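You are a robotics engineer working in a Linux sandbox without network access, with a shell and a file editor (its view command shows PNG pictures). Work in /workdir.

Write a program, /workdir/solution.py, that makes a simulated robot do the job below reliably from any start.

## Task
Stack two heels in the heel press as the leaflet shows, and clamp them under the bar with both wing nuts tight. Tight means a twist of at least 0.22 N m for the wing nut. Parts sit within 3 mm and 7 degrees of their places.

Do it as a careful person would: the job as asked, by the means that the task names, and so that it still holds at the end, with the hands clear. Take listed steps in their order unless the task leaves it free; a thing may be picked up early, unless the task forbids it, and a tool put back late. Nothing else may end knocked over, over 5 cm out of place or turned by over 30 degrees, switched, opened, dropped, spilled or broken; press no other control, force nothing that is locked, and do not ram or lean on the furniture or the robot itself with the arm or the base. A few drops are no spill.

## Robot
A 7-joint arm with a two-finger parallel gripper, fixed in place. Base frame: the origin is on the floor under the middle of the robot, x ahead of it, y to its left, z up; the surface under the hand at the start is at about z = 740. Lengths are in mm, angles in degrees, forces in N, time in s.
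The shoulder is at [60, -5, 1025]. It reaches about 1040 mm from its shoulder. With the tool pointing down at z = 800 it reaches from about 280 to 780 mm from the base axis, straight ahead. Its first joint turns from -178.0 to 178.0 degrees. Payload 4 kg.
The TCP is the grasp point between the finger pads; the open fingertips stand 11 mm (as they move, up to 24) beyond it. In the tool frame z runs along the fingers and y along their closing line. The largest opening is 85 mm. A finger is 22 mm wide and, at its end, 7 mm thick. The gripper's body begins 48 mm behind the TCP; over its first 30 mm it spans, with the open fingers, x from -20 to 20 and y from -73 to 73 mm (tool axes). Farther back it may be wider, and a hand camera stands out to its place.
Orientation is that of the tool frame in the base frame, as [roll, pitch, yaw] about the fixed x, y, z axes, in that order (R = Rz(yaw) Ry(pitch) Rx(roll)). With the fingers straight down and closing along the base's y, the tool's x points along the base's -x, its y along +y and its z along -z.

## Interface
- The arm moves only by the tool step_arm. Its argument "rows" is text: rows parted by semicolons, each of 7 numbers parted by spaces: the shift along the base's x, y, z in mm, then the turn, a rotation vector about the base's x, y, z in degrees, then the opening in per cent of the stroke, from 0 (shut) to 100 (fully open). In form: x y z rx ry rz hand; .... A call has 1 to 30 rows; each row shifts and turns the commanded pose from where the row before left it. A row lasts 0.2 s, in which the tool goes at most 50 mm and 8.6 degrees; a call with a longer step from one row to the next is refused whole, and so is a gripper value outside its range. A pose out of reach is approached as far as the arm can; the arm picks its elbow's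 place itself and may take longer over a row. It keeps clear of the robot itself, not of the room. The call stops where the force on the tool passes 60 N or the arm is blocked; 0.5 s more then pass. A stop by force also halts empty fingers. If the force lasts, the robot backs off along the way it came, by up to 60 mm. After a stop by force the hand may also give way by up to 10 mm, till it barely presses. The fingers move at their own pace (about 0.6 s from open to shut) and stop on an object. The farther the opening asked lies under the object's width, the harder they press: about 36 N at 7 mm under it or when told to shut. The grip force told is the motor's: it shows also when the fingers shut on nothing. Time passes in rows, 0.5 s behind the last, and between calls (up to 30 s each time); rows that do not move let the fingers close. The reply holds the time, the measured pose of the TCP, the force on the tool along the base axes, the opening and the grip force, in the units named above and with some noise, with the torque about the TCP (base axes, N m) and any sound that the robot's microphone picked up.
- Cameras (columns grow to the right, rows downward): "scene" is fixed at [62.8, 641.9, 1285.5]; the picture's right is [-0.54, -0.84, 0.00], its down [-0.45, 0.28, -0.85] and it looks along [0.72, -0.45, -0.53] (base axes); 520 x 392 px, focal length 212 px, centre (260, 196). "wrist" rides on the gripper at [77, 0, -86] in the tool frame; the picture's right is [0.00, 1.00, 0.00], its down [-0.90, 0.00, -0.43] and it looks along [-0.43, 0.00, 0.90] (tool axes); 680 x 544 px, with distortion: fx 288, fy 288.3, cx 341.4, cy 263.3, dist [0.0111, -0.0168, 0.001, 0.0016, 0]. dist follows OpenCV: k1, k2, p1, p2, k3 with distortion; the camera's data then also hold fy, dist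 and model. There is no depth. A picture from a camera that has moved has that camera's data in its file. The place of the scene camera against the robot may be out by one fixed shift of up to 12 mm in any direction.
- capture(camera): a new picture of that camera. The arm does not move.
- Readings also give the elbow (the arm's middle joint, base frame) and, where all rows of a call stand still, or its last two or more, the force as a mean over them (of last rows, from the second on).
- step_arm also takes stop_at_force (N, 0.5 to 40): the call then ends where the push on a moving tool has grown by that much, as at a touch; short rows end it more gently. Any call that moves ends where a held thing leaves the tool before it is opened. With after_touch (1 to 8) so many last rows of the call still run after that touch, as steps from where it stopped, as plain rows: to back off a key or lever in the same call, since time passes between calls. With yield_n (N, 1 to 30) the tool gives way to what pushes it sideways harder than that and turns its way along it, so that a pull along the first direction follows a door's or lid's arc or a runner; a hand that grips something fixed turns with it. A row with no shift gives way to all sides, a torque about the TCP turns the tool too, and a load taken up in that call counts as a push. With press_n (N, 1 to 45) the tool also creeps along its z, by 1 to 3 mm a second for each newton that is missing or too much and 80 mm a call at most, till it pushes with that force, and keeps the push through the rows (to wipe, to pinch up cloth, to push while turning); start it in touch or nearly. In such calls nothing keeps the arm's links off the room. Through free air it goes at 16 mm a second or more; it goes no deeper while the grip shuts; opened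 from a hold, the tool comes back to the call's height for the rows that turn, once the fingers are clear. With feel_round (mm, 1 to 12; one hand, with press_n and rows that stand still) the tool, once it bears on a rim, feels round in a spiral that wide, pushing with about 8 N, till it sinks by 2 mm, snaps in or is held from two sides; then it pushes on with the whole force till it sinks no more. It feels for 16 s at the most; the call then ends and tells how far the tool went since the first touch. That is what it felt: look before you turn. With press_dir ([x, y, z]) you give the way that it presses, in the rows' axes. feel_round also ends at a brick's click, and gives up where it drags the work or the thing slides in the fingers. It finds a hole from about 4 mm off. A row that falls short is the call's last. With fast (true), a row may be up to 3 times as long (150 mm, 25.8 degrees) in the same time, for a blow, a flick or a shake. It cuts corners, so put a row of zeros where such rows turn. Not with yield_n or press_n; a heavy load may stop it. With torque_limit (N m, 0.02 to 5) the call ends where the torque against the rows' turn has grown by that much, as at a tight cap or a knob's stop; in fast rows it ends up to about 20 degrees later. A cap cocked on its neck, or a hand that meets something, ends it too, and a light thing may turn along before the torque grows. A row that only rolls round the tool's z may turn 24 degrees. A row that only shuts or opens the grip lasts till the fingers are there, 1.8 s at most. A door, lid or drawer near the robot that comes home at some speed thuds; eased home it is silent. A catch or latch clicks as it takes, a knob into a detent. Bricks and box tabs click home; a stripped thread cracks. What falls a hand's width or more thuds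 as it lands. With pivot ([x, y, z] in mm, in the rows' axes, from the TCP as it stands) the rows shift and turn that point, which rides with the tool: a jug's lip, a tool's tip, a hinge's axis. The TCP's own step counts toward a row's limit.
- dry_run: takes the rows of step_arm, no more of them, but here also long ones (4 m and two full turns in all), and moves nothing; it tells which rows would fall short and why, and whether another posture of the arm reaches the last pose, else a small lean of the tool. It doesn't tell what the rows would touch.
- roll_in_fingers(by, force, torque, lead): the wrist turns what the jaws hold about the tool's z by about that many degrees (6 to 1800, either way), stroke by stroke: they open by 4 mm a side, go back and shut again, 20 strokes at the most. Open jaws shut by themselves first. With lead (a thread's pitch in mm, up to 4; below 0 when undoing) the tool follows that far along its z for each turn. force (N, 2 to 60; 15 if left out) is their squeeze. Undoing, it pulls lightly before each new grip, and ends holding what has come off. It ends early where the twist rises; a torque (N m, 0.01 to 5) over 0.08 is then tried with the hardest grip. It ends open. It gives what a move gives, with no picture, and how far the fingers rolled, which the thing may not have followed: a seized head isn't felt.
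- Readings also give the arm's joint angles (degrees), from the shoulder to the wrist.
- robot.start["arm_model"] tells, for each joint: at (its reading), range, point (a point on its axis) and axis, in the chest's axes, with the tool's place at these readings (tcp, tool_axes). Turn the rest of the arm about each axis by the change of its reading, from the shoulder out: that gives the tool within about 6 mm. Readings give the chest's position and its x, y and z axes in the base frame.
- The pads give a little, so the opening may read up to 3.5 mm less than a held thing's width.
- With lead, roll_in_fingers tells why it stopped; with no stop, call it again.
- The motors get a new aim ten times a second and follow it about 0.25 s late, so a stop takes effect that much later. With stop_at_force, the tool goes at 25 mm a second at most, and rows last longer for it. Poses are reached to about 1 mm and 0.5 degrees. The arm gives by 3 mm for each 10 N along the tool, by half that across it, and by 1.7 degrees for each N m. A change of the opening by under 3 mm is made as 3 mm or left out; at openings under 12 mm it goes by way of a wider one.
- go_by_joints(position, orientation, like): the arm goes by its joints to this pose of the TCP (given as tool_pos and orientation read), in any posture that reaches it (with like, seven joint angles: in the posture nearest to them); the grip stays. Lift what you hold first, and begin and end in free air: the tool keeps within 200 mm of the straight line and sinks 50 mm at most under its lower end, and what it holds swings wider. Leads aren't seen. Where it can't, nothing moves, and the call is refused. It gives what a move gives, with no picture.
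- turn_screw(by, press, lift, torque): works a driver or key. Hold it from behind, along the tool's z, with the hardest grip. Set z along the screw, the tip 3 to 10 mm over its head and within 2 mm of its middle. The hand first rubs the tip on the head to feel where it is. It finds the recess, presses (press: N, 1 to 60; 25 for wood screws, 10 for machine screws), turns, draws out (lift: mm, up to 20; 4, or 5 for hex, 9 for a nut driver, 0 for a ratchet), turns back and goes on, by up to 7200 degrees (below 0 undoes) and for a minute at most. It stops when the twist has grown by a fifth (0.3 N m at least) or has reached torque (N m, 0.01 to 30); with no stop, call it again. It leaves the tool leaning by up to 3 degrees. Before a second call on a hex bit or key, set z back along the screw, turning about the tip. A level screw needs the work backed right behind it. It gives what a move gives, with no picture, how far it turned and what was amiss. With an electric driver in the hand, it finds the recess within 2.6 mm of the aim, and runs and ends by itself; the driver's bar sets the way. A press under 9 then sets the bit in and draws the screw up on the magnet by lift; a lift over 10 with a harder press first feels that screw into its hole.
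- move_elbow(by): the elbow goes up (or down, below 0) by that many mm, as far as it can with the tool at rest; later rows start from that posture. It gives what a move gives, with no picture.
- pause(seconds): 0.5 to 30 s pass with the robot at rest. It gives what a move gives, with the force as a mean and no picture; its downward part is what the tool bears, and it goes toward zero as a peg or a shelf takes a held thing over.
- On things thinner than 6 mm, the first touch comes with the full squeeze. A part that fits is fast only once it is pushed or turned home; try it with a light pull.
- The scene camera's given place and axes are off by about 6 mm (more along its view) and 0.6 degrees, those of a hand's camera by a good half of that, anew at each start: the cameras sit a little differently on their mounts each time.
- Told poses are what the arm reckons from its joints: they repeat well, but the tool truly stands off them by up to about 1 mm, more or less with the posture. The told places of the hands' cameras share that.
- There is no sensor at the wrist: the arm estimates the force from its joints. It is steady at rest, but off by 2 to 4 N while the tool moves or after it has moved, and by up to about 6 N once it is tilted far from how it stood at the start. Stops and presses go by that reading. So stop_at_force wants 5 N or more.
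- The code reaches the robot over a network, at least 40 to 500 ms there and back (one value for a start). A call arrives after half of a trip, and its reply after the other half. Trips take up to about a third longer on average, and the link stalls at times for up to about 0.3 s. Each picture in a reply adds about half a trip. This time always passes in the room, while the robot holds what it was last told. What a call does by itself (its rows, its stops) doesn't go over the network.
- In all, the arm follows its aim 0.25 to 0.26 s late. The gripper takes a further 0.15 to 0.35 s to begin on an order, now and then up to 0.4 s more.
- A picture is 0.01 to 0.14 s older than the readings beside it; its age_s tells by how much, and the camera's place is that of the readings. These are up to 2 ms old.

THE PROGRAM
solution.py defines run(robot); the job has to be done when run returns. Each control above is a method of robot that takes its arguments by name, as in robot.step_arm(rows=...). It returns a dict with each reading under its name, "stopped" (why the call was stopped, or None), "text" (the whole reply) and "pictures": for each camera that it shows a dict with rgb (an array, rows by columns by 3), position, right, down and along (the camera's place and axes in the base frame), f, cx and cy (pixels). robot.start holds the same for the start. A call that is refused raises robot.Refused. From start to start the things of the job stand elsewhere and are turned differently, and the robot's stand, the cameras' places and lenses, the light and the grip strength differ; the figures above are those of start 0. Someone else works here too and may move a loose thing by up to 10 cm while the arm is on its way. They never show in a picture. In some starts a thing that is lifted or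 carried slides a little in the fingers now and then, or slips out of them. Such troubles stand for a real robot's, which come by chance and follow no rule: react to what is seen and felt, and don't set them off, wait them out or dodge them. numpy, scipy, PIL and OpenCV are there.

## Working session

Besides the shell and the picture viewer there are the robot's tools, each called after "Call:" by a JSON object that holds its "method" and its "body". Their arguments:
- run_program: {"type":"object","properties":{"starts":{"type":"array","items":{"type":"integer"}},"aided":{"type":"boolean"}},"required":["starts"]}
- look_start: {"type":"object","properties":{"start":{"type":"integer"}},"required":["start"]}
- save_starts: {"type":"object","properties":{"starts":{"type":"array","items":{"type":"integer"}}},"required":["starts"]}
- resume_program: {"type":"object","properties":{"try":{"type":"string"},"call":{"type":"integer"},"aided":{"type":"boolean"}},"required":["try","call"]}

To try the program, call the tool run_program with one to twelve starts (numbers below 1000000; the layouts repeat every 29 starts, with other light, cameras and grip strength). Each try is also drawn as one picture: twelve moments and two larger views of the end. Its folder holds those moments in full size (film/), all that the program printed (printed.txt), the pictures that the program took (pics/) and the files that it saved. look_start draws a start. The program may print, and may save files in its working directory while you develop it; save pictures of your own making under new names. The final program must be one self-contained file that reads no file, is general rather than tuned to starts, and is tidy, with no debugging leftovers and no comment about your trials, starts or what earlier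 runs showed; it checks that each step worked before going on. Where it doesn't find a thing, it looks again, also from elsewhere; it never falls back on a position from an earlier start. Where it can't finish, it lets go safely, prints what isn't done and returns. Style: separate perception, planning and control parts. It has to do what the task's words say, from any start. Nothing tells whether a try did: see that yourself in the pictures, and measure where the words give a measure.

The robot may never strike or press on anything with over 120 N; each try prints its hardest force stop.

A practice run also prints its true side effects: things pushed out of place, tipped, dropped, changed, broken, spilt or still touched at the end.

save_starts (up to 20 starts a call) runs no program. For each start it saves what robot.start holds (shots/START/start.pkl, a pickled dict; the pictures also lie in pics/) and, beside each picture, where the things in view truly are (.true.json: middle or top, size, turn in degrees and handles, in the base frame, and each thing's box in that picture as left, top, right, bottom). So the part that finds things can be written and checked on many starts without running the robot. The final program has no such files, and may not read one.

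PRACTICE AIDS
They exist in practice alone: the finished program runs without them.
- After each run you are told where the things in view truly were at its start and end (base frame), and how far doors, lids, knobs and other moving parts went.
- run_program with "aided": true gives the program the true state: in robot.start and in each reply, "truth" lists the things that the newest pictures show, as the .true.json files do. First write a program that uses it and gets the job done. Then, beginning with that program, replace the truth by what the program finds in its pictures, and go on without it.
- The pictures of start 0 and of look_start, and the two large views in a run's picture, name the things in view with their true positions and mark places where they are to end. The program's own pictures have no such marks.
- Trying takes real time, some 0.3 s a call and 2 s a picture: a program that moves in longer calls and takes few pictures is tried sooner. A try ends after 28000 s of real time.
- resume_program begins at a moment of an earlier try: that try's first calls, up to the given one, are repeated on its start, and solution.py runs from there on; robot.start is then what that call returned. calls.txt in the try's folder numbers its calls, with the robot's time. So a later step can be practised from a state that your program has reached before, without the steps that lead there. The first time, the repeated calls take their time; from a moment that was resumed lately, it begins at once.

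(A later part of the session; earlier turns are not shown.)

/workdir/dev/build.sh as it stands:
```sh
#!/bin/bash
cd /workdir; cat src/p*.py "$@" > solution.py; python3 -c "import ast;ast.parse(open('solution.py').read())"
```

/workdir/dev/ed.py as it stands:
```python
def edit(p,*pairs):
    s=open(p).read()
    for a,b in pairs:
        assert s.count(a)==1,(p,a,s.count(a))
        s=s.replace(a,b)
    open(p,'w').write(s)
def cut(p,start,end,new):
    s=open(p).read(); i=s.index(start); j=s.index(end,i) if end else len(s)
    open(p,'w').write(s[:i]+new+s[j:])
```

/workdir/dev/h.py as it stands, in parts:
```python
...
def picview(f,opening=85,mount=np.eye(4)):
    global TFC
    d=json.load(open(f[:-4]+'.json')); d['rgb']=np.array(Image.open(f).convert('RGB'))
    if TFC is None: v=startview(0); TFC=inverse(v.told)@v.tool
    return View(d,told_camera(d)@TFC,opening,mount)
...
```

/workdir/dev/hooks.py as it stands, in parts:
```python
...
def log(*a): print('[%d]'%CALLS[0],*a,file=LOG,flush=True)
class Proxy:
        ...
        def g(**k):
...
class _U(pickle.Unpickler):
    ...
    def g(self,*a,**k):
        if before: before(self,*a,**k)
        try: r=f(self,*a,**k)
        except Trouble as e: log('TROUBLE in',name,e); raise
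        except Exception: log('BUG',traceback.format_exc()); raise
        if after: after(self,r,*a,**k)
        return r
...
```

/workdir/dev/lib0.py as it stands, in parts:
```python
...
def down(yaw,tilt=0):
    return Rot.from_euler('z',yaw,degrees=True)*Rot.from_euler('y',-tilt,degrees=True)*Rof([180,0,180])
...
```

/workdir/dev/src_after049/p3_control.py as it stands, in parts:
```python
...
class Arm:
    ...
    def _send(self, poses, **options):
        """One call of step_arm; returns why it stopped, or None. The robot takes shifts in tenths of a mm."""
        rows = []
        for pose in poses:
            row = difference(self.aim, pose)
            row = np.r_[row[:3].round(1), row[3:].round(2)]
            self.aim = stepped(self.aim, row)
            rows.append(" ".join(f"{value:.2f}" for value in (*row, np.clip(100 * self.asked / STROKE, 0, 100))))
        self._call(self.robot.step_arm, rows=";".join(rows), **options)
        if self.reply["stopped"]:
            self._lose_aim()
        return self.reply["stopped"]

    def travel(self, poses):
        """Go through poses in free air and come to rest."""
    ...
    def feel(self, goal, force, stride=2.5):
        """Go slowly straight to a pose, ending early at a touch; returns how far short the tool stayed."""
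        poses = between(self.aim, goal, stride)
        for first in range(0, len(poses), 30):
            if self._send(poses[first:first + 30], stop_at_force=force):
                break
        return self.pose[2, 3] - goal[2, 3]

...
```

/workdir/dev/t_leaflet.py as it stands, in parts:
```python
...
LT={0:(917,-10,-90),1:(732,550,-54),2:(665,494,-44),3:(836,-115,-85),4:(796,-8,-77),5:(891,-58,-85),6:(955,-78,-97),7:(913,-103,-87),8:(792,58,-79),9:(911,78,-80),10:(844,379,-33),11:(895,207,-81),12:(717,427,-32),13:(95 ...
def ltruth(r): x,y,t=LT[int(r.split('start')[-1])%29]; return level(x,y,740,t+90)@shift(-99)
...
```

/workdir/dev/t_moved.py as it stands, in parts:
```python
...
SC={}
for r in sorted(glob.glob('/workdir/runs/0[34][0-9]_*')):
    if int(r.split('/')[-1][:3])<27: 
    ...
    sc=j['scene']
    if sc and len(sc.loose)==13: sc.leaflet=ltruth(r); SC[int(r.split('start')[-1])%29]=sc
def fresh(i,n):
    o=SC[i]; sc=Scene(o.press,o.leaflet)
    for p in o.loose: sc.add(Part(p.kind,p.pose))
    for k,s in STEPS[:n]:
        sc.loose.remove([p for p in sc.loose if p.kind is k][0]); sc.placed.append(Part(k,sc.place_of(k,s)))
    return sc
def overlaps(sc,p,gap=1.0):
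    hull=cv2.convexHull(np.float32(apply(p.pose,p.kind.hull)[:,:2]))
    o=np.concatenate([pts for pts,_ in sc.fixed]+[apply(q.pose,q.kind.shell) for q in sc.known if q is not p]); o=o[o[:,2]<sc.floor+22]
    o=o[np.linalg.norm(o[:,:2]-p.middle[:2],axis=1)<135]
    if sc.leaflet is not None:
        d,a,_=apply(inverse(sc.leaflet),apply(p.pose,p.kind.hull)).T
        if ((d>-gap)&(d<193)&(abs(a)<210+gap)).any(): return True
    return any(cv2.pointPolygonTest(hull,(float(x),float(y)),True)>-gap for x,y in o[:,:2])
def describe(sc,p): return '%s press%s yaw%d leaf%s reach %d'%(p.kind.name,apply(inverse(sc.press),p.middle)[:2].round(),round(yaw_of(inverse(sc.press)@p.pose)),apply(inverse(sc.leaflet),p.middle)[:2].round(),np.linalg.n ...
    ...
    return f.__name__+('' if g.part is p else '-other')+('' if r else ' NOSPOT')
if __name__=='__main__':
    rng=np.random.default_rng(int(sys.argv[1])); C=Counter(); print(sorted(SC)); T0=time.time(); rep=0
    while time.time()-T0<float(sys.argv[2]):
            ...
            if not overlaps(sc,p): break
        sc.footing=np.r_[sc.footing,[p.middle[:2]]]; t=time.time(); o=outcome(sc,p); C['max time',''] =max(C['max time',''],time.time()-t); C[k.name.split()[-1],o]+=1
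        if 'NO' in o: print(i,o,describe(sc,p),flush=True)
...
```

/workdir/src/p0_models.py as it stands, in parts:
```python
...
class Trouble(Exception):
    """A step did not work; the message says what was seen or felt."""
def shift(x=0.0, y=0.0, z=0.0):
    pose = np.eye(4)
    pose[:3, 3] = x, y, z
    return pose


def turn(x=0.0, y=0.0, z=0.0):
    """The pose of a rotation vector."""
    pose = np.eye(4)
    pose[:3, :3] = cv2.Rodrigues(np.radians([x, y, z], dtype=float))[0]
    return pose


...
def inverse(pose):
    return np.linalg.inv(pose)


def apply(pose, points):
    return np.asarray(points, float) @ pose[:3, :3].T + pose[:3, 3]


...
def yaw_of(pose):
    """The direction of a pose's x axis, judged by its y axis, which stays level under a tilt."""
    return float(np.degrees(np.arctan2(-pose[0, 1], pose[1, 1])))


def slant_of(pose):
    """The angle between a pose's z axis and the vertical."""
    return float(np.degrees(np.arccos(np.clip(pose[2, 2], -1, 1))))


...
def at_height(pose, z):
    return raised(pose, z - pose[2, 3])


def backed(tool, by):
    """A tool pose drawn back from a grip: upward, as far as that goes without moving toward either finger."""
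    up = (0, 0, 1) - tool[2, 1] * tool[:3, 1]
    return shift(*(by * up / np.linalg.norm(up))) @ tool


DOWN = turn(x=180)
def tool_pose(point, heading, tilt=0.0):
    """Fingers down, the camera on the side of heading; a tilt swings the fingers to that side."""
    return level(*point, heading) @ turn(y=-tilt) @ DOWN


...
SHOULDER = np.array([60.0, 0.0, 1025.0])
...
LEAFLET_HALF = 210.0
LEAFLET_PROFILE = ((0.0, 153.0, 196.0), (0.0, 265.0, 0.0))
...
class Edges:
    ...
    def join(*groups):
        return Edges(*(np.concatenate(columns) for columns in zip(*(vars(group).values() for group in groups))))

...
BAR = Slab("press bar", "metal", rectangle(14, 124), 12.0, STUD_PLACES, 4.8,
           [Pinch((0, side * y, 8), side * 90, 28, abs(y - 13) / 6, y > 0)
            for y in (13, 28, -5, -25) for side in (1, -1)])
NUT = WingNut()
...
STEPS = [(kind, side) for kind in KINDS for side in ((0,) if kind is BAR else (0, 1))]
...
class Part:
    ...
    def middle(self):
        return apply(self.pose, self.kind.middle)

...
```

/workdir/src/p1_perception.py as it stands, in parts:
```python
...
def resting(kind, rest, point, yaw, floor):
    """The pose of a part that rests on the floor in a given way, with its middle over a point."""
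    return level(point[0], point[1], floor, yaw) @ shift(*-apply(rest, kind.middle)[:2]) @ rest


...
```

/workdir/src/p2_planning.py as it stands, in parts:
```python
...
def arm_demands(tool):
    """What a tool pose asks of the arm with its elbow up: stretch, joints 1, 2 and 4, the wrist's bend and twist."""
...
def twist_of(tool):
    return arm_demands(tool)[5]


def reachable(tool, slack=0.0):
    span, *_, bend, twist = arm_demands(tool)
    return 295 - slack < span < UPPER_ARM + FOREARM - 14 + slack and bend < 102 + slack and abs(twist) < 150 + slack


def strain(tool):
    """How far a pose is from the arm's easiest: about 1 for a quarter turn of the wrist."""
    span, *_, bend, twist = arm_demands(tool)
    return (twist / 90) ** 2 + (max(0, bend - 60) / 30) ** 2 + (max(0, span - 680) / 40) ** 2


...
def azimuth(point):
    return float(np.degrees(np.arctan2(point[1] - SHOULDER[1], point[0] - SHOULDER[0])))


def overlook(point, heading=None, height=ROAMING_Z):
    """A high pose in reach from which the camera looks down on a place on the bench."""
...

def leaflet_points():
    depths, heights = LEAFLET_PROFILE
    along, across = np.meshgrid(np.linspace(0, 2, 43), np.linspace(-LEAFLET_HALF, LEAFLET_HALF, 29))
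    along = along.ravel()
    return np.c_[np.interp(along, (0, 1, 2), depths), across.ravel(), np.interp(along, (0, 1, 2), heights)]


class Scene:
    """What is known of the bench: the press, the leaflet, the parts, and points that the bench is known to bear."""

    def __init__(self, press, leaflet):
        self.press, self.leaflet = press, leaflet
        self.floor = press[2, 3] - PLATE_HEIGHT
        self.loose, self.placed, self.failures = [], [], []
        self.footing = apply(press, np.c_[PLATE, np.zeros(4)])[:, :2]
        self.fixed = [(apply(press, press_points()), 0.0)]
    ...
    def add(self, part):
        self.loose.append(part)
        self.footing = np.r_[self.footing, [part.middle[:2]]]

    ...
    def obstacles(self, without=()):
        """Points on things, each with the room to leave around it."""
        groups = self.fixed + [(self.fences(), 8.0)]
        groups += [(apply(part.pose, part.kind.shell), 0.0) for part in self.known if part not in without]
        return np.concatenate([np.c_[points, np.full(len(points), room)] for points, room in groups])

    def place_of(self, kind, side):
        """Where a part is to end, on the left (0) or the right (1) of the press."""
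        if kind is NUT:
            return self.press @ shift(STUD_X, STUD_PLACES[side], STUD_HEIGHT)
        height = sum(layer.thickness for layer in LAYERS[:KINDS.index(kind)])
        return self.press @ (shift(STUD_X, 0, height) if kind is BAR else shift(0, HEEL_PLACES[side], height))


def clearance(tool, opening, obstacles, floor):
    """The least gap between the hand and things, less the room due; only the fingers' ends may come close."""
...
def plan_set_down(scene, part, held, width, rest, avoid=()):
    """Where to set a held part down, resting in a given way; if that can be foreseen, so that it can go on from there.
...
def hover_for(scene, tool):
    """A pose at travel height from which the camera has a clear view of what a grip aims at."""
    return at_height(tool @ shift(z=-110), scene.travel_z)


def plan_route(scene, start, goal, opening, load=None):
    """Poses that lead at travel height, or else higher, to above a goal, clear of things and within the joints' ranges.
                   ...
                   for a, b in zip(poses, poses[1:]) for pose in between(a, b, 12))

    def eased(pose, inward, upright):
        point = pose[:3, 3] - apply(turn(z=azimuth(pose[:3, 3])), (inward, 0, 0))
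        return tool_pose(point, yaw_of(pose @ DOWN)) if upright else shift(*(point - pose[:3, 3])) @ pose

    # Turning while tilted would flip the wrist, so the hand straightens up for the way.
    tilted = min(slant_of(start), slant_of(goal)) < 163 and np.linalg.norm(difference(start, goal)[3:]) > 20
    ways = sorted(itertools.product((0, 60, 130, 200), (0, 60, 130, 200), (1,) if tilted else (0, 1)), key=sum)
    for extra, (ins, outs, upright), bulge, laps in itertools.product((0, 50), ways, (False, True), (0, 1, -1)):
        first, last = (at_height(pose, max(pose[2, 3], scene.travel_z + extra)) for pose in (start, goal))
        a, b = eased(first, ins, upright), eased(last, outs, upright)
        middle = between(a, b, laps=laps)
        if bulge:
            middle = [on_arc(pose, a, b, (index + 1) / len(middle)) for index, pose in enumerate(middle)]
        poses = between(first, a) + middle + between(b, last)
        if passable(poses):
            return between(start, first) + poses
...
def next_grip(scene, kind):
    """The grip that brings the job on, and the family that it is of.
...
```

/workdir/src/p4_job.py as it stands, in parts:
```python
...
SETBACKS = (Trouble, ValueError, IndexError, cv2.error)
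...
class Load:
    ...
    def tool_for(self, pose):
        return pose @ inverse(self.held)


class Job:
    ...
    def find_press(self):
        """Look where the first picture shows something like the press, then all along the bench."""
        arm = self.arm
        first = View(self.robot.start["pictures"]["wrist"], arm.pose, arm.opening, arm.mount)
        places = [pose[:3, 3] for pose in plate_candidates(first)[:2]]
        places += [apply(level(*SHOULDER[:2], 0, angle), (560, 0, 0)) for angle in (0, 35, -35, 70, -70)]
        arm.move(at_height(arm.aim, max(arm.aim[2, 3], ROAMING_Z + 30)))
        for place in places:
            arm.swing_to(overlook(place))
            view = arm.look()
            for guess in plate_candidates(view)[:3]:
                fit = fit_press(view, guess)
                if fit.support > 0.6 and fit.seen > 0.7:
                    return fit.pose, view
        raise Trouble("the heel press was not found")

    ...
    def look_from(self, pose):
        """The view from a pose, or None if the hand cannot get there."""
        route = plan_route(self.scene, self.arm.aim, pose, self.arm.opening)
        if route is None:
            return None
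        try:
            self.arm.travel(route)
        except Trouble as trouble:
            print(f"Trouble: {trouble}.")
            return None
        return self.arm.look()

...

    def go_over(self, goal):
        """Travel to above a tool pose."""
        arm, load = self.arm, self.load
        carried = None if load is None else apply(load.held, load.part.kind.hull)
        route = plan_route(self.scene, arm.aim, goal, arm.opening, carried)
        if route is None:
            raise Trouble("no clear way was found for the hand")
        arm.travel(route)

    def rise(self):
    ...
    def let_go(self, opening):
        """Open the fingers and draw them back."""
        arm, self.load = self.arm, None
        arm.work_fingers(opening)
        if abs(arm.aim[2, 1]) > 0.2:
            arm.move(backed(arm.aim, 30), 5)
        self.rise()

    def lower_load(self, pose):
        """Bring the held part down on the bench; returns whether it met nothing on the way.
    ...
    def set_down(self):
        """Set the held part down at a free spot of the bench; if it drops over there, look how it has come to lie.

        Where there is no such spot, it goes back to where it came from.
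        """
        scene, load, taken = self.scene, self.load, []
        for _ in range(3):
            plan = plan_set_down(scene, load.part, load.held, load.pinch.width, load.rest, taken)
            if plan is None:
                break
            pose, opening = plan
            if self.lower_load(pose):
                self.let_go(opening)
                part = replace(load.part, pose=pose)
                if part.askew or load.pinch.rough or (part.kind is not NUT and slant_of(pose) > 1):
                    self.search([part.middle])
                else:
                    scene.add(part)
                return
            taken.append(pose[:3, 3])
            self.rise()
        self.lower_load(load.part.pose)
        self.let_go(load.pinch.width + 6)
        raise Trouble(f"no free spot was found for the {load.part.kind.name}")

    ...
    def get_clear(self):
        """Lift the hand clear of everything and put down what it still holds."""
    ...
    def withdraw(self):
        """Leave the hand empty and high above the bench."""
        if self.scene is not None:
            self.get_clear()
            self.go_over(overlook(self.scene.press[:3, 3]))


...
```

```bash
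cd /workdir; ls runs/051_start23/pics | tail -12; cat > /tmp/a.py <<'E'
exec(open('/workdir/dev/h.py').read())
for f in sorted(glob.glob('runs/051_start23/pics/*wrist.png'))[9:]:
    v=picview(f); print(os.path.basename(f),v.tool[:3,3].round(),'heading %.0f tilt %.0f'%(yaw_of(v.tool@DOWN),180-slant_of(v.tool)),np.array(arm_demands(v.tool)).round())
E
python3 /tmp/a.py; sed -n 1,66p runs/051_start23/calls.txt | tr '\n' ';' | sed 's/step_arm/s/g'; sed -n '/^def grip_on/,/^def room_at/p;/^def righted/,/^def viewpoints/p;/^def moving_grips/,$p' src/p2_planning.py
```

```text
093_wrist.json
093_wrist.png
095_wrist.json
095_wrist.png
101_wrist.json
101_wrist.png
105_wrist.json
105_wrist.png
115_wrist.json
115_wrist.png
119_wrist.json
119_wrist.png
028_wrist.png [299. 477. 908.] heading 125 tilt 0 [567.  63.  37.  80.  63.  62.]
030_wrist.png [273. 494. 888.] heading -180 tilt 0 [565.  67.  39.  81.  60. 113.]
033_wrist.png [ 271.  449. 1081.] heading 65 tilt 18 [533.  65.  13.  88.  61.  -0.]
036_wrist.png [-56. 442. 925.] heading 93 tilt 18 [414. 108.  18. 113.  32. -15.]
038_wrist.png [135. 450. 925.] heading 92 tilt 18 [411.  78.  17. 114.  31.  15.]
041_wrist.png [115. 309. 924.] heading 92 tilt 18 [294.  74.   1. 136.  27.  18.]
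046_wrist.png [494. 465. 865.] heading -37 tilt 10 [647.  52.  53.  57.  70. -89.]
053_wrist.png [509. 453. 865.] heading -38 tilt 10 [651.  50.  53.  56.  71. -88.]
056_wrist.png [275. 553. 865.] heading -45 tilt 10 [ 633.   73.   51.   62.   72. -119.]
062_wrist.png [275. 553. 865.] heading -45 tilt 10 [ 635.   73.   51.   61.   73. -118.]
067_wrist.png [ 66. 688. 865.] heading 144 tilt 0 [703.  89.  63.  34.  82.  54.]
074_wrist.png [ 66. 687. 865.] heading 144 tilt 0 [702.  89.  63.  35.  82.  54.]
077_wrist.png [340. 487. 865.] heading 135 tilt 0 [581.  60.  43.  76.  60.  74.]
083_wrist.png [340. 487. 865.] heading 135 tilt 0 [581.  60.  43.  77.  60.  74.]
086_wrist.png [445. 126. 865.] heading -39 tilt 0 [430.  18.  26. 110.  43. -58.]
093_wrist.png [446. 126. 865.] heading -39 tilt 0 [434.  18.  27. 109.  44. -57.]
095_wrist.png [274. 551. 864.] heading -45 tilt 0 [ 611.   69.   47.   68.   64. -114.]
101_wrist.png [273. 551. 865.] heading -45 tilt 0 [ 611.   69.   47.   68.   65. -114.]
105_wrist.png [184. 777. 865.] heading 108 tilt 35 [641.  73.  57.  59.  39.  35.]
115_wrist.png [ 147.  707. 1080.] heading 83 tilt 18 [709.  83.  47.  31.  84.  -0.]
119_wrist.png [103. 841. 864.] heading 67 tilt 45 [645.  94.  60.  58.  27. -26.]
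1 1.7 s s;2 9.9 s go_by_joints;3 10.0 s capture;4 11.7 s s;5 14.9 s s;6 15.1 s capture;7 16.4 s s;8 20.6 s s;9 20.7 s capture;10 22.1 s s;11 24.7 s s;12 24.9 s capture;13 26.8 s s;14 26.9 s capture;15 28.7 s s;16 28.8 s capture;17 30.8 s s;18 30.9 s capture;19 34.9 s s;20 35.0 s capture;21 40.6 s s;22 40.7 s capture;23 43.5 s s;24 43.6 s capture;25 69.6 s s;26 69.8 s capture;27 75.4 s s;28 75.5 s capture;29 78.5 s s;30 78.6 s capture;31 81.4 s s;32 81.5 s capture;33 83.7 s s;34 86.1 s s;35 92.0 s s;36 92.1 s capture;37 94.1 s s;38 95.8 s s;39 98.1 s s;40 99.3 s s;41 101.7 s s;42 101.8 s capture;43 105.2 s s;44 105.4 s capture;45 107.0 s s;46 113.0 s s;47 114.2 s s;48 116.7 s s;49 116.8 s capture;50 118.2 s s;51 124.8 s s;52 125.9 s s;53 126.0 s capture;54 128.0 s s;55 129.6 s s;56 132.0 s s;57 134.0 s s;58 136.5 s s;59 136.6 s capture;60 140.4 s s;61 140.5 s capture;62 142.1 s s;63 148.0 s s;64 149.6 s s;65 152.0 s s;66 152.2 s capture;def grip_on(part, pinch, tilt, floor):
    """The grip whose pads cover a pinch, with their lowest corner just off the floor.

    At a lying nut the corner goes right down, close under the wing tips; other pinches of it lie midway across the
    pads. Where one wing lies on the floor, only nearly upright fingers catch its tip.
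    """
    point = apply(part.pose, pinch.point)
    height = point[2] - floor - (-0.5 if part.lying else 6.0 if part.kind is NUT else 0.9)
    sine, cosine = np.sin(np.radians(abs(tilt))), np.cos(np.radians(tilt))
    if not part.lying:
        inset = max(5.0, 11 - abs(tilt) / 5)
    else:
        inset = height / (sine + cosine) if pinch.fits_press else height / max(2 * sine, height / 11)
    depth = (height - inset * sine) / cosine
    tool = tool_pose(point, yaw_of(part.pose @ pinch.jaws), tilt)
    tool = tool @ shift(np.sign(tilt) * (11 - inset), 0, depth - fingertip_z(pinch.width))
    rest = inverse(level(*part.pose[:2, 3], floor, yaw_of(part.pose))) @ part.pose if part.lying else np.eye(4)
    misses = part.lying and abs(part.pose[2, 1]) > 0.2 and abs(tilt) > 12 and not pinch.rough
    return Grip(part, pinch, tilt, tool, pinch.doubt + abs(tilt) / 7 + HOPELESS * misses, rest)


def room_at(scene, obstacles, tool, width):
def righted(grip):
    """A grip with the rest that brings its part nearest to the right way up, as far as the hand can lean.

    A part that is let go with some lean drops the rest of the way; if the lean is too great, the doubt is too.
    """
    part, poses = grip.part, ATTITUDES @ grip.held
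    leans = np.array([part.lean(pose) for pose in poses])
    for index in np.argsort(leans + 25 * np.abs(ATTITUDES[:, 2, 1]) + 3 * ATTITUDES[:, 2, 2]):
        height = -apply(poses[index], part.kind.hull)[:, 2].min()
        tool = raised(ATTITUDES[index], height)
        if min(clearance(tool, grip.pinch.width + play, np.zeros((0, 4)), 0) for play in (0, 14)) > 5:
            share = leans[index] / (39 if part.kind is NUT else 62 if part.kind is BAR else 77)
            doubt = grip.doubt + 10 * share ** 2 + HOPELESS * (share > 1)
            return replace(grip, rest=raised(poses[index], height), doubt=doubt)
    return replace(grip, doubt=np.inf)


def onward_grips(scene, part):
    """Grips with which a part can go straight to the press; if it is the wrong way up, those that can right it."""
    if not part.wrong_way_up:
        return [grip_on(part, pinch, tilt, scene.floor) for pinch in part.kind.pinches if pinch.fits_press
                for tilt in ((0,) if part.kind is NUT else (0, 10))]
    tilts = (-30, -20, -10, 0, 20, 28, 35, 45, 55) if part.lying else (52, 58)
    grips = [righted(grip_on(part, pinch, tilt, scene.floor)) for pinch in part.kind.pinches[:4] for tilt in tilts]
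    return [grip for grip in grips if grip.doubt < HOPELESS]


def deepest_grips(scene, part, pinches):
    """Grips on a part in any attitude: for each pinch that is not too steep, each tilt and each offset, the deepest.

    The fingers can also take a nut's wings level, if they reach down to the lower one.
    """
    own = np.c_[apply(part.pose, part.kind.hull), np.zeros(len(part.kind.hull))]
    obstacles = scene.obstacles([part])
    obstacles = obstacles[np.linalg.norm(obstacles[:, :3] - part.middle, axis=1) < 330]
    rest = shift(*-part.pose[:2, 3], -own[:, 2].min()) @ part.pose
    for pinch, tilt, aside in itertools.product(pinches, (0, 15, -15, 30, -30, 45), (0, 4, -4, 8, -8)):
        jaws = part.pose @ pinch.jaws
        slope = np.degrees(np.arcsin(jaws[2, 1]))
        ways = [(slope, depth) for depth in (9, 7, 5, 3.8, 2) if abs(slope) < 45]
        if part.kind is NUT and 1 < abs(slope) < 25:
            ways.append((0, 7))
        for roll, depth in ways:
            tool = level(*jaws[:3, 3], yaw_of(jaws)) @ turn(x=roll) @ tool_pose((0, 0, 0), 0, tilt)
            tool = tool @ shift(aside, 0, depth - fingertip_z(pinch.width))
            if (clearance(tool, pinch.width + 5, obstacles, scene.floor) > 1.2
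                    and clearance(tool, pinch.width + 12, own, 0) > 1.2):
                doubt = pinch.doubt + (abs(tilt) + abs(slope)) / 10 + max(0, 5 - depth) + abs(aside) / 3
                yield Grip(part, pinch, tilt, tool, doubt, rest)
                break


def askew_grips(scene, part):
    """Grips with which a fallen part can be put on the bench."""
    return [righted(grip) for grip in deepest_grips(scene, part, part.kind.fallen_pinches)]


def rough_grips(scene, part):
    """Level grips across a whole part, in any direction; it turns in the fingers as they shut."""
    pinches = []
    for line in circle((0, 0, 0), 1, 24)[1] @ part.pose[:3, :3]:
        along = (part.kind.hull - part.kind.middle) @ line
        point = part.kind.middle + line * (along.max() + along.min()) / 2
        yaw, roll = np.degrees([np.arctan2(-line[0], line[1]), np.arcsin(line[2])])
        pinches.append(Pinch(tuple(point), yaw, np.ptp(along), np.ptp(along) / 8, roll=roll, rough=True))
    return list(deepest_grips(scene, part, [pinch for pinch in pinches if pinch.width < STROKE - 12]))


def ways_out(scene, part):
    """Straight ways along which a part meets nothing and gets more room, each with its gain; the best first.

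    If there are ways that surely end where it can be gripped, only a few of those are given.
    """
    obstacles, hull = scene.obstacles([part]), apply(part.pose, part.kind.hull)
    beside = (obstacles[:, 2] > hull[:, 2].min() + 2) & (obstacles[:, 2] < hull[:, 2].max() + 10)
    tree, lengths, ways = cKDTree(obstacles[beside, :2]), np.arange(0, 81, 5), []
    for direction in circle((0, 0, 0), 1, 24)[1]:
        gaps = np.array([tree.query(hull[:, :2] + length * direction[:2])[0].min() for length in lengths])
        inland = np.array([scene.inland(part.middle + length * direction) for length in lengths])
        free = np.cumprod((gaps > np.minimum(gaps[0] + lengths / 10, 6) - 1.5) & (inland > -30))
        gains = np.minimum(gaps, 70) - gaps[0] + 0.6 * np.minimum(inland, 0) - lengths / 10
        ways += [(gains[index], lengths[index] * direction) for index in (4, 7, 11, 16) if free[index]]
    ways.sort(key=lambda way: -way[0])

    def handy(way):
        return not part.askew and all(
            best_grip(scene, shifting_grips(scene, replace(part, pose=shift(*(share * way[1])) @ part.pose)), [part])
            for share in (0.75, 1))

    return list(itertools.islice(filter(handy, ways), 4)) or [way for way in ways if way[0] > 4]


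def dragging_grips(scene, part):
    """Poses in which the shut fingertips press on a part's top, to draw it out to where it has more room."""
    obstacles, ways, grips = scene.obstacles([part]), ways_out(scene, part), []
    points, (x, y, _) = apply(part.pose, part.kind.shell), apply(part.pose, part.kind.core)
    point = x, y, points[np.linalg.norm(points[:, :2] - (x, y), axis=1) < 16, 2].max()
    for heading, tilt in itertools.product(range(0, 360, 15), (0, 15, -15, 30, 45)):
        tool = tool_pose(point, azimuth(point) + heading, tilt) @ shift(11 * np.sign(tilt), 0, -fingertip_z(0))
        for gain, way in ways if room_at(scene, obstacles, tool, 0) else ():
            if all(room_at(scene, obstacles, shift(*(share * way)) @ tool, 0) for share in (0.3, 0.6, 1)):
                doubt = abs(tilt) / 3 - gain / 5
                grips.append(Grip(part, Pinch((0, 0, 0), 0, 0), tilt, tool, doubt, part.pose, way=way))
                break
    return grips


def shifting_grips(scene, part):
    """All grips with which a part can be moved to another place on the bench."""
    pinches = part.kind.pinches + (NUT.lying_pinches if part.lying else [])
    return [grip_on(part, pinch, tilt, scene.floor) for pinch in pinches for tilt in pinch.tilts]


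def best_grip(scene, grips, without=()):
    """Of some grips on one part, the surest one that has room and has not failed twice; or None."""
    best, best_score = None, -np.inf
    obstacles = scene.obstacles([*(grip.part for grip in grips), *without])
    for grip in grips:
        room, failures = room_at(scene, obstacles, grip.tool, grip.pinch.width), scene.failures.count(grip.manner)
        if room is not None and failures < 2 and reachable(hover_for(scene, grip.tool)):
            score = room[1] - grip.doubt - strain(grip.tool) - 3 * failures
            if score > best_score:
                best, best_score, grip.opening = grip, score, room[0]
    return best


def free_spots(scene, part):
    """Points on the bench among the job's things, the roomiest and handiest first, with the room around each."""
    x, y = (grid.ravel() for grid in np.meshgrid(np.arange(-260, 161, 20), np.arange(-440, 441, 20)))
    spots = apply(at_height(scene.press, scene.floor), np.c_[x, y, 0 * x])
    inside = np.array([scene.inland(spot) for spot in spots])
    room = cKDTree(scene.obstacles([part])[:, :2]).query(spots[:, :2])[0]
    reach = np.linalg.norm(spots[:, :2] - SHOULDER[:2], axis=1)
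    usable = (inside > 0) & (room > 40) & (reach > 360) & (reach < 690)
    score = np.minimum(room, 80) + np.minimum(inside, 40) - abs(reach - 520) / 8
    score -= np.linalg.norm(spots - part.middle, axis=1) / 25
    return spots[usable][np.argsort(-score[usable])]


def onward_effort(scene, part, pose):
    """How hard it would be to take a part on toward the press after it is let go in a pose; infinite without room."""
    there = Part(part.kind, pose)
    if part.kind is not NUT:
        flat = resting(part.kind, np.eye(4), there.middle, yaw_of(pose), scene.floor)
        there = Part(part.kind, flat, flipped=part.lean(pose) > 90)
    plain = [grip for grip in onward_grips(scene, there) if there.wrong_way_up or grip.tilt == 0]
    grip = best_grip(scene, plain, [part])
    return strain(grip.tool) + grip.doubt if grip and grip.opening > grip.pinch.width + 8 else np.inf


def plan_set_down(scene, part, held, width, rest, avoid=()):
    """Where to set a held part down, resting in a given way; if that can be foreseen, so that it can go on from there.

    Returns the part's pose and the opening for letting go, or None.
    """
    obstacles = scene.obstacles([part])
    tree = cKDTree(obstacles[:, :2])
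    spots = [spot for spot in free_spots(scene, part)[:150]
             if all(np.linalg.norm(spot[:2] - point[:2]) > 110 for point in avoid)]
    topples = part.askew and Part(part.kind, rest).lying
    for choosy, spot in itertools.product((False,) if topples else (True, False), spots):
        options = []
        for yaw in azimuth(spot) + np.arange(0, 360, 30):
            pose = resting(part.kind, rest, spot, yaw, scene.floor)
            tool = pose @ inverse(held)
            if reachable(tool) and tree.query(apply(pose, part.kind.hull)[:, :2])[0].min() > 15:
                room = room_at(scene, obstacles, raised(tool, 2), width)
                if room and room[1] > 4:
                    options.append((strain(tool) + (onward_effort(scene, part, pose) if choosy else 0), pose, room[0]))
        effort, *plan = min(options, key=lambda option: option[0], default=(np.inf,))
        if effort < np.inf:
            return plan
    return None


def viewpoints(scene, point):
def moving_grips(scene, part):
    return (askew_grips if part.askew else shifting_grips)(scene, part)


def in_the_way(scene, part):
    """The loose parts that leave no room for the grip which a part would otherwise offer."""
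    others = [other for other in scene.loose if other is not part]
    grip = best_grip(scene, moving_grips(scene, part), others)
    return [other for other in others if grip is not None and not room_at(
        scene, scene.obstacles([part] + [each for each in others if each is not other]), grip.tool, grip.pinch.width)]


def next_grip(scene, kind):
    """The grip that brings the job on, and the family that it is of.

    What has fallen is put on the bench first. A part that cannot go to the press as it lies is moved to a handier
    place. If there is no room for that either, what is in the way is moved; or else the part is dragged out, or
    gripped roughly. Rubber clings to the bench, so it is dragged only as the last resort.
    """
    if all(part.kind is not kind for part in scene.loose):
        raise Trouble(f"no {kind.name} was found")
    fallen = sorted((part for part in scene.loose if part.askew), key=lambda part: -part.middle[2])
    parts = fallen or sorted((part for part in scene.loose if part.kind is kind), key=lambda part: part.wrong_way_up)
    resorts = (rough_grips, dragging_grips) if kind is TIP else (dragging_grips, rough_grips)
    choices = itertools.chain(((part, onward_grips) for part in parts if not part.askew),
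                              ((part, moving_grips) for part in parts),
                              ((other, moving_grips) for part in parts for other in in_the_way(scene, part)),
                              ((part, family) for family in resorts for part in parts))
    for part, family in choices:
        grip = best_grip(scene, family(scene, part))
        if grip is not None:
            return grip, family
    raise Trouble(f"the fingers have no room at the {kind.name}")
```

```bash
cd /workdir; cat > dev/t_routes.py <<'E'
src=open('/workdir/dev/t_moved.py').read(); exec(src[:src.index("if __name__=='__main__':\n    rng")].replace('runs/0[34][0-9]_*','runs/0[3-9][0-9]_*').replace('sc.leaflet=ltruth(r); ','sc.leaflet=ltruth(r) if int(r.split("start")[-1])%29 in LT else sc.leaflet; '))
class Stop(Exception): pass
def play(sc,p,n):
    k,side=STEPS[n]; place=sc.place_of(k,side); out=[]
    for q in sc.loose:
        if q is not p and q.kind is p.kind: sc.loose.remove(q); break
    cur=[at_height(tool_pose(sc.press[:3,3],yaw_of(sc.press)+RNG.choice([90,-90,0])),sc.travel_z)]
    if not reachable(cur[0]): cur[0]=at_height(tool_pose(sc.press[:3,3],azimuth(sc.press[:3,3])),sc.travel_z)
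    def go(goal,o,tag,load=None):
        r=plan_route(sc,cur[0],goal,o,load)
        if r is None:
            raise Stop('NOROUTE-'+tag+' '+str([(t[:3,3].round(),round(yaw_of(t@DOWN)),round(180-slant_of(t)),np.array(arm_demands(at_height(t,sc.travel_z))).round(),round(clearance(at_height(t,sc.travel_z),o,sc.obstacles(),sc.floor))) for t in (cur[0],goal)]))
        cur[0]=r[-1]
    try:
        for _ in range(6):
            try: g,f=next_grip(sc,k)
            except Trouble: raise Stop('NOGRIP')
            go(hover_for(sc,g.tool),g.opening,'hover'); q=g.part
            if f is dragging_grips:
                go(g.tool,0,'drag'); cur[0]=shift(*g.way)@cur[0]; q.pose=shift(*g.way)@q.pose; sc.add(q); sc.loose.pop(); out.append('drag')
                go(overlook(q.middle),0,'overlook'); continue
            go(backed(g.tool,20),g.opening,'take'); cur[0]=at_height(g.tool,sc.travel_z); sc.loose.remove(q); load=apply(g.held,q.kind.hull)
            if f is onward_grips and not q.wrong_way_up:
                if k is NUT: place=min((place@turn(z=y) for y in range(0,360,5)),key=lambda P:abs(twist_of(P@inverse(g.held))-50))
                if k is BAR: place=min((place,place@turn(z=180)),key=lambda P:strain(P@inverse(g.held)))
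                go(place@inverse(g.held),g.pinch.width,'place',load); return '>'.join(out+['done'])
            r=plan_set_down(sc,q,g.held,g.pinch.width,g.rest)
            if r is None: raise Stop('NOSPOT')
            go(r[0]@inverse(g.held),g.pinch.width,'down',load); q.pose=r[0]; out.append(f.__name__[:3])
            if slant_of(q.pose)<40: q.pose=resting(q.kind,np.eye(4),q.middle,yaw_of(q.pose),sc.floor)
            sc.add(q)
        return 'NO-END '+'>'.join(out)
    except Stop as e: return str(e)
if __name__=='__main__':
    RNG=rng=np.random.default_rng(int(sys.argv[1])); C=Counter(); print(sorted(SC)); T0=time.time(); far=len(sys.argv)>3
    while time.time()-T0<float(sys.argv[2]):
        i=rng.choice(list(SC)); n=int(rng.choice([1,3,5,7,9,10,12,12])); sc=fresh(i,n); k=STEPS[n][0]
        p=[q for q in sc.loose if q.kind is k][-1] ; 
        if k is not BAR and rng.random()<.5:
            sc=fresh(i,n-1); p=[q for q in sc.loose if q.kind is k][0]; n-=1
        p0=p.pose
        while True:
            a=rng.uniform(0,2*np.pi); r=rng.uniform(20,100); p.pose=shift(r*np.cos(a),r*np.sin(a))@p0@shift(*k.middle)@(turn(x=0) if k is NUT else turn(z=rng.normal(0,10)))@shift(*-k.middle)
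            if not overlaps(sc,p): break
        reach=np.linalg.norm(p.middle[:2]-SHOULDER[:2])
        if far and 330<reach<820: continue
        sc.footing=np.r_[sc.footing,[p.middle[:2]]]; d=describe(sc,p); t=time.time(); o=play(sc,p,n); C['max time',''] =max(C['max time',''],time.time()-t); C[k.name.split()[-1],o.split()[0]]+=1
        if 'NO' in o: print(i,d,o.replace('array',''),flush=True)
    print('; '.join('%s %s %d'%(*key,C[key]) for key in sorted(C)))
E
(OMP_NUM_THREADS=1 timeout 560 python3 dev/t_routes.py 1 200 far > /tmp/l0.txt 2>&1 &  OMP_NUM_THREADS=1 timeout 560 python3 dev/t_routes.py 2 200 > /tmp/l1.txt 2>&1; wait); for f in /tmp/l0.txt /tmp/l1.txt; do wc -l $f; cut -c1-330 $f | sed 's/  */ /g' | head -12; tail -1 $f; done
```

```text
22 /tmp/l0.txt
[0, 1, 2, 3, 4, 5, 6, 7, 8, 9, 10, 11, 12, 13, 14, 15, 16, 17, 18, 19, 23]
5 small heel lift press[267. 200.] yaw172 leaf[125. 256.] reach 857 NOGRIP
17 medium heel lift press[273. 173.] yaw117 leaf[182. 278.] reach 917 NOROUTE-take [(([856., 206., 914.]), 27, 35, ([657., 11., 59., 54., 34., 16.]), -7), (([913., 235., 784.]), 27, 35, ([717., 13., 72., 26., 49., 14.]), -7)]
17 medium heel lift press[301. 166.] yaw117 leaf[208. 264.] reach 942 NOGRIP
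23 large heel lift press[209. 382.] yaw-26 leaf[ 2. 400.] reach 939 NOROUTE-down [(([162., 913., 864.]), 66, 45, ([715., 89., 74., 27., 39., -23.]), 48), (([166., 445., 761.]), 33, 45, ([339., 103., 33., 128., 42., -70.]), 124)]
17 medium heel lift press[291. 216.] yaw116 leaf[210. 315.] reach 945 NOROUTE-overlook [(([939., 267., 864.]), 16, 45, ([702., 17., 70., 35., 30., -1.]), 26), (([ 752., 210., 1080.]), 17, 18, ([641., 17., 53., 59., 50., 0.]), 78)]
17 medium heel lift press[250. 149.] yaw118 leaf[154. 260.] reach 889 NOGRIP
17 medium heel lift press[225. 125.] yaw113 leaf[124. 243.] reach 859 NOGRIP
10 large heel lift press[335. 185.] yaw15 leaf[200. 249.] reach 869 NOROUTE-take [(([609., 577., 865.]), 12, 45, ([632., 58., 59., 62., 38., -46.]), 42), (([686., 593., 782.]), 12, 45, ([688., 53., 67., 42., 43., -41.]), -7)]
9 largest heel lift press[241. 413.] yaw66 leaf[124. 385.] reach 931 NOROUTE-down [(([866., 455., 864.]), 18, 45, ([715., 33., 74., 28., 36., -15.]), 34), (([488., 322., 760.]), 50, 45, ([332., 28., 32., 129., 28., 22.]), 125)]
17 medium heel lift press[223. 148.] yaw89 leaf[128. 265.] reach 863 NOGRIP
9 largest heel lift press[229. 416.] yaw68 leaf[113. 390.] reach 922 NOROUTE-down [(([854., 457., 864.]), 21, 45, ([704., 33., 71., 34., 32., -12.]), 36), (([488., 322., 760.]), 50, 45, ([332., 28., 32., 129., 28., 22.]), 125)]
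bar done 226; bar mov>done 17; lift NOGRIP 5; lift NOROUTE-down 7; lift NOROUTE-overlook 1; lift NOROUTE-take 3; lift done 106; lift drag>mov>done 28; lift mov>done 379; max time  2; nut mov>onw>done 5; nut onw>done 14; tip NOGRIP 3; tip NOROUTE-down 1; tip done 53; tip drag>done 1; tip drag>mov>done 1; tip mov>done 29
2 /tmp/l1.txt
[0, 1, 2, 3, 4, 5, 6, 7, 8, 9, 10, 11, 12, 13, 14, 15, 16, 17, 18, 19, 23]
bar done 99; bar drag>done 5; lift done 399; lift drag>mov>done 1; lift mov>done 97; max time 16; nut drag>mov>onw>done 1; nut drag>onw>done 7; nut mov>onw>done 67; nut onw>done 162; nut rou>onw>done 2; tip done 106; tip mov>done 14
bar done 99; bar drag>done 5; lift done 399; lift drag>mov>done 1; lift mov>done 97; max time  16; nut drag>mov>onw>done 1; nut drag>onw>done 7; nut mov>onw>done 67; nut onw>done 162; nut rou>onw>done 2; tip done 106; tip mov>done 14
```

```bash
cd /workdir; python3 - <<'E'
exec(open('dev/ed.py').read())
edit('src/p2_planning.py',
("""    ways = sorted(itertools.product((0, 60, 130, 200), (0, 60, 130, 200), (1,) if tilted else (0, 1)), key=sum)
""","""    inwards = (0, 60, 130, 200, 270, 340)
    ways = sorted(itertools.product(inwards, inwards, (1,) if tilted else (0, 1)), key=sum)
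"""))
cut('src/p2_planning.py','def leaflet_points():','class Scene:','''def leaflet_points():
    """Points on the leaflet's two slopes, and on its open sides, into which the hand is not to reach either."""
    along = np.linspace(0, 2, 43)
    depths, heights = (np.interp(along, (0, 1, 2), values) for values in LEAFLET_PROFILE)
    slopes = [np.c_[depths, across + 0 * along, heights] for across in np.linspace(-LEAFLET_HALF, LEAFLET_HALF, 29)]
    sides = [(depth, across, z) for depth, height in zip(depths[::2], heights[::2])
             for z in np.arange(0, height, 15) for across in (-LEAFLET_HALF, LEAFLET_HALF)]
    return np.concatenate([*slopes, sides])


''')
edit('src/p4_job.py',
('''        """Leave the hand empty and high above the bench."""
        if self.scene is not None:
            self.get_clear()
            self.go_over(overlook(self.scene.press[:3, 3]))
''','''        """Leave the hand empty and high above the bench; what it cannot take to a free spot goes straight down."""
        if self.scene is None:
            return
        try:
            self.get_clear()
        except SETBACKS as trouble:
            print(f"Trouble: {trouble}.")
            if self.load is not None:
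                self.arm.feel(at_height(self.arm.aim, self.scene.floor), 6)
                self.let_go(self.load.pinch.width + 6)
        self.go_over(overlook(self.scene.press[:3, 3]))
'''),
("""            if plan is None:
                break
            pose, opening = plan
            if self.lower_load(pose):
""","""            if plan is None or self.route_to(load.tool_for(plan[0])) is None:
                break
            pose, opening = plan
            if self.lower_load(pose):
"""),
('''    def go_over(self, goal):
        """Travel to above a tool pose."""
        arm, load = self.arm, self.load
        carried = None if load is None else apply(load.held, load.part.kind.hull)
        route = plan_route(self.scene, arm.aim, goal, arm.opening, carried)
        if route is None:
            raise Trouble("no clear way was found for the hand")
        arm.travel(route)
''','''    def route_to(self, goal):
        carried = None if self.load is None else apply(self.load.held, self.load.part.kind.hull)
        return plan_route(self.scene, self.arm.aim, goal, self.arm.opening, carried)

    def go_over(self, goal):
        """Travel to above a tool pose."""
        route = self.route_to(goal)
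        if route is None:
            raise Trouble("no clear way was found for the hand")
        self.arm.travel(route)
'''),
("        route = plan_route(self.scene, self.arm.aim, pose, self.arm.opening)\n","        route = self.route_to(pose)\n"),
("        Where there is no such spot, it goes back to where it came from.","        Where there is no such spot, or no way to it, it goes back to where it came from."))
E
awk 'length>120{print FILENAME": "FNR}' src/*.py
(OMP_NUM_THREADS=1 timeout 560 python3 dev/t_routes.py 1 400 far > /tmp/l0.txt 2>&1 &  OMP_NUM_THREADS=1 timeout 560 python3 dev/t_routes.py 3 400 > /tmp/l1.txt 2>&1; wait); for f in /tmp/l0.txt /tmp/l1.txt; do wc -l $f; cut -c1-330 $f | sed 's/  */ /g' | head -42; done
```

```text
22 /tmp/l0.txt
[0, 1, 2, 3, 4, 5, 6, 7, 8, 9, 10, 11, 12, 13, 14, 15, 16, 17, 18, 19, 23]
5 small heel lift press[267. 200.] yaw172 leaf[125. 256.] reach 857 NOGRIP
17 medium heel lift press[273. 173.] yaw117 leaf[182. 278.] reach 917 NOGRIP
17 medium heel lift press[301. 166.] yaw117 leaf[208. 264.] reach 942 NOGRIP
17 medium heel lift press[250. 149.] yaw118 leaf[154. 260.] reach 889 NOGRIP
19 rubber heel tip press[ 295. -254.] yaw-177 leaf[ 157. -264.] reach 826 NOGRIP
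17 medium heel lift press[225. 125.] yaw113 leaf[124. 243.] reach 859 NOGRIP
10 large heel lift press[335. 185.] yaw15 leaf[200. 249.] reach 869 NOGRIP
17 medium heel lift press[223. 148.] yaw89 leaf[128. 265.] reach 863 NOGRIP
19 rubber heel tip press[ 297. -227.] yaw-177 leaf[ 160. -237.] reach 823 NOGRIP
19 rubber heel tip press[ 308. -226.] yaw174 leaf[ 171. -236.] reach 834 NOGRIP
19 rubber heel tip press[ 301. -240.] yaw-161 leaf[ 164. -250.] reach 830 NOGRIP
19 rubber heel tip press[ 314. -253.] yaw180 leaf[ 176. -263.] reach 844 NOROUTE-down [(([ 889., -159., 864.]), 38, 45, ([719., -24., 75., 24., 64., 62.]), 2), (([ 550., -159., 762.]), -40, 45, ([329., -3., 32., 129., 32., -37.]), 122)]
17 medium heel lift press[258. 150.] yaw117 leaf[162. 259.] reach 897 NOGRIP
17 medium heel lift press[231. 144.] yaw120 leaf[134. 260.] reach 869 NOGRIP
5 small heel lift press[264. 195.] yaw162 leaf[121. 252.] reach 853 NOGRIP
17 medium heel lift press[236. 137.] yaw121 leaf[138. 252.] reach 873 NOGRIP
17 medium heel lift press[236. 132.] yaw104 leaf[137. 247.] reach 871 NOGRIP
17 medium heel lift press[277. 147.] yaw141 leaf[179. 252.] reach 914 NOGRIP
5 small heel lift press[261. 199.] yaw167 leaf[119. 256.] reach 852 NOGRIP
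17 medium heel lift press[307. 155.] yaw131 leaf[211. 252.] reach 945 NOGRIP
bar done 350; bar mov>done 24; lift NOGRIP 15; lift done 184; lift drag>mov>done 48; lift mov>done 650; max time 3; nut mov>onw>done 13; nut onw>done 23; tip NOGRIP 4; tip NOROUTE-down 1; tip done 83; tip drag>done 1; tip mov>done 51
2 /tmp/l1.txt
[0, 1, 2, 3, 4, 5, 6, 7, 8, 9, 10, 11, 12, 13, 14, 15, 16, 17, 18, 19, 23]
bar done 183; bar drag>done 8; bar mov>done 4; lift done 586; lift drag>done 1; lift drag>mov>done 2; lift mov>done 151; max time 20; nut drag>mov>onw>done 7; nut drag>onw>done 14; nut mov>onw>done 87; nut onw>done 247; tip done 159; tip drag>mov>done 1; tip mov>done 23
```

```bash
cd /workdir; n=$(grep -n "did not go down" runs/052_start23/log.txt | head -1 | cut -d: -f1); sed -n "$((n-16)),$((n+22))p" runs/052_start23/log.txt | cut -c1-170; grep -n "left the tool" -B4 runs/052_start23/log.txt | grep "take\|held \|left" | grep -v TROUBLE | cut -c1-170
```

```text
[214] TROUBLE in advance the arm did not get through (stopped in row 10: the held thing left the tool; the commanded pose is now the measured one)
[214] RECOVER 36.8 37 True
[216] search [[195. 464. 864.]
 [241. 460. 744.]] missing ['small heel lift']
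[218] parts rubber[619, 266] wing[165, 666] press[321, 272] wing[343, 581] rubber[29, 478] small[201, 474]
[218] === advance small heel lift 7 clock 463.4 real 334 joints [ 53.   2. -21. 101.   1.  59.  -1.]
[221] rest measure small heel lift moved [ 1.17  0.14 -0.14 -0.   -0.01  0.03]
[221] take small heel lift [202.05 473.97 744.33] slant 0 tilt 0 roll 0   pinch -90 47 open 56.0
[225]    stop_a=8 pos [202.0, 473.8, 762.0] F [-0.3, 0.7, 0.1] T [-0.06, 0.1, 0.09] w 56.8 
[228] held small heel lift sup 0.96 seen 0.93 moved [ 0.13 -0.82  0.02 -0.1   0.35  0.25] w 46.7
[230] held small heel lift sup 0.66 seen 0.91 moved [ 2.02 -0.87  0.05  0.14  1.06  0.18] w 46.4
[232]    stop_a=10 pos [336.2, 483.3, 807.9] F [0.0, 0.0, 2.4] T [0.0, 0.19, 0.16] w 46.4 stopped in row 12: touch
[235] held small heel lift sup 0.66 seen 0.91 moved [ 2.02 -0.87  0.05  0.13  1.12  0.21] w 46.4
[237]    stop_a=10 pos [336.5, 483.0, 808.1] F [-1.9, 1.3, 1.7] T [0.02, -0.23, 0.21] w 46.4 stopped in row 13: touch
[240] held small heel lift sup 0.67 seen 0.91 moved [ 2.01 -0.88  0.05  0.12  1.12  0.26] w 46.4
[242]    stop_a=10 pos [335.3, 483.9, 808.1] F [-1.0, -0.4, 1.8] T [0.02, 0.12, 0.13] w 46.4 stopped in row 13: touch
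[243] TROUBLE in advance the small heel lift did not go down into its place
[243] RECOVER 46.4 38 True
[244] set down slant 0 tool slant 0
[245]     pos [274.0, 480.2, 864.1] F [0.5, -0.3, 0.3] T [-0.01, 0.25, 0.2] w 37.7 stopped in row 8: the held thing left the tool
[245] TROUBLE in set_down the arm did not get through (stopped in row 8: the held thing left the tool; the commanded pose is now the measured one)
[245] TROUBLE in recover the arm did not get through (stopped in row 8: the held thing left the tool; the commanded pose is now the measured one)
[245] RECOVER 37.7 38 True
[247] search [[274. 480. 864.]
 [202. 474. 744.]] missing ['small heel lift']
[249] parts rubber[619, 266] wing[165, 666] press[321, 272] wing[343, 581] rubber[29, 478] small[238, 461]
[249] === advance small heel lift 7 clock 519.1 real 382 joints [ 48.   8. -21.  94.   4.  60.  -3.]
[252] rest measure small heel lift moved [ 0.61 -0.28 -0.23  0.01 -0.01 -0.06]
[252] take small heel lift [238.38 460.48 744.25] slant 0 tilt 58 roll 0  flipped pinch 0 46 open 55.0
[256]    stop_a=8 pos [221.4, 458.2, 761.8] F [0.6, -0.9, 3.8] T [-0.37, 0.91, 0.29] w 55.7 
[258] set down slant 106 tool slant 48
[262]    stop_a=6 pos [124.6, 476.2, 776.0] F [0.2, -0.4, 4.2] T [-0.15, 0.74, 0.27] w 45.5 stopped in row 18: touch
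[264] search [[145. 472. 764.]] missing ['small heel lift']
[266] parts rubber[619, 266] wing[165, 666] press[321, 272] wing[343, 581] rubber[29, 478] small[128, 475]
[266] === advance small heel lift 7 clock 565.6 real 413 joints [ 25.   4. -58. 101.   5.  59.  -4.]
[269] rest measure small heel lift moved [ 0.8  -0.15 -0.2   0.01  0.01  0.15]
[269] take small heel lift [128.38 474.95 744.27] slant 0 tilt 0 roll 0   pinch 90 47 open 61.0
[272]    stop_a=8 pos [128.6, 474.6, 762.3] F [0.0, -0.7, 1.1] T [0.12, 0.18, 0.07] w 60.0 
[275] held small heel lift sup 0.98 seen 0.95 moved [ 0.53 -0.2   0.01  0.08 -0.14  0.16] w 46.7
30-[86] take large heel lift [160.8  840.69 744.61] slant 0 tilt 35 roll 0   pinch 90 55 open 69.0
32:[91]     pos [162.2, 836.5, 844.4] F [1.8, -0.8, 0.3] T [0.08, 0.28, 0.02] w 46.4 stopped in row 7: the held thing left the tool
77-[170] take small heel lift [ 93.63 526.23 744.4 ] slant 0 tilt 0 roll 0   pinch -90 47 open 61.0
79-[176] held small heel lift sup 0.97 seen 0.92 moved [ 0.7  -0.73 -0.   -0.07 -0.01 -0.31] w 46.4
80:[177]     pos [244.0, 545.5, 863.7] F [-1.1, -0.1, 1.6] T [-0.08, 0.01, 0.08] w 38.0 stopped in row 14: the held thing left the tool
98-[208] take small heel lift [241.42 459.82 744.25] slant 0 tilt 0 roll 0   pinch 0 46 open 60.0
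101:[214]     pos [195.0, 464.1, 863.9] F [0.5, 0.7, 0.7] T [0.08, 0.21, 0.0] w 36.8 stopped in row 10: the held thing left the tool
123:[245]     pos [274.0, 480.2, 864.1] F [0.5, -0.3, 0.3] T [-0.01, 0.25, 0.2] w 37.7 stopped in row 8: the held thing left the tool
196-[421] take wing nut [102.59 511.06 748.45] slant 91 tilt -10 roll 0   pinch 0 42.0 open 56.0
199:[429]    stop_a=6 pos [108.0, 503.2, 760.9] F [0.6, -1.8, 0.0] T [0.47, 0.1, -0.05] w 32.8 stopped in row 19: the held thing left the tool
```

```bash
cd /workdir; cat > dev/exp_far.py <<'E'

_psd=plan_set_down; _FAR=[0]; _MODE=[None]
def plan_set_down(scene,part,held,width,rest,avoid=()):
    reach=np.linalg.norm(part.middle[:2]-SHOULDER[:2])
    if not _FAR[0] and 830<reach<880 and not part.askew:
        for d in (80,70,60,50):
            pose=shift(*apply(turn(z=azimuth(part.middle)),(d,0,0)))@part.pose
            if reachable(pose@inverse(held),8):
                _FAR[0]=1; log('DEV far',d); scene.footing=np.r_[scene.footing,[pose[:2,3]]]; return pose,width+14
    return _psd(scene,part,held,width,rest,avoid)
_pr=plan_route
def plan_route(scene,start,goal,opening,load=None):
    if abs(scene.press[0,3]-580)<20 and load is not None and len(scene.placed)>=1: return None
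    return _pr(scene,start,goal,opening,load)
E
dev/build.sh dev/hooks.py dev/exp_far.py
```

```text
(no output)
```

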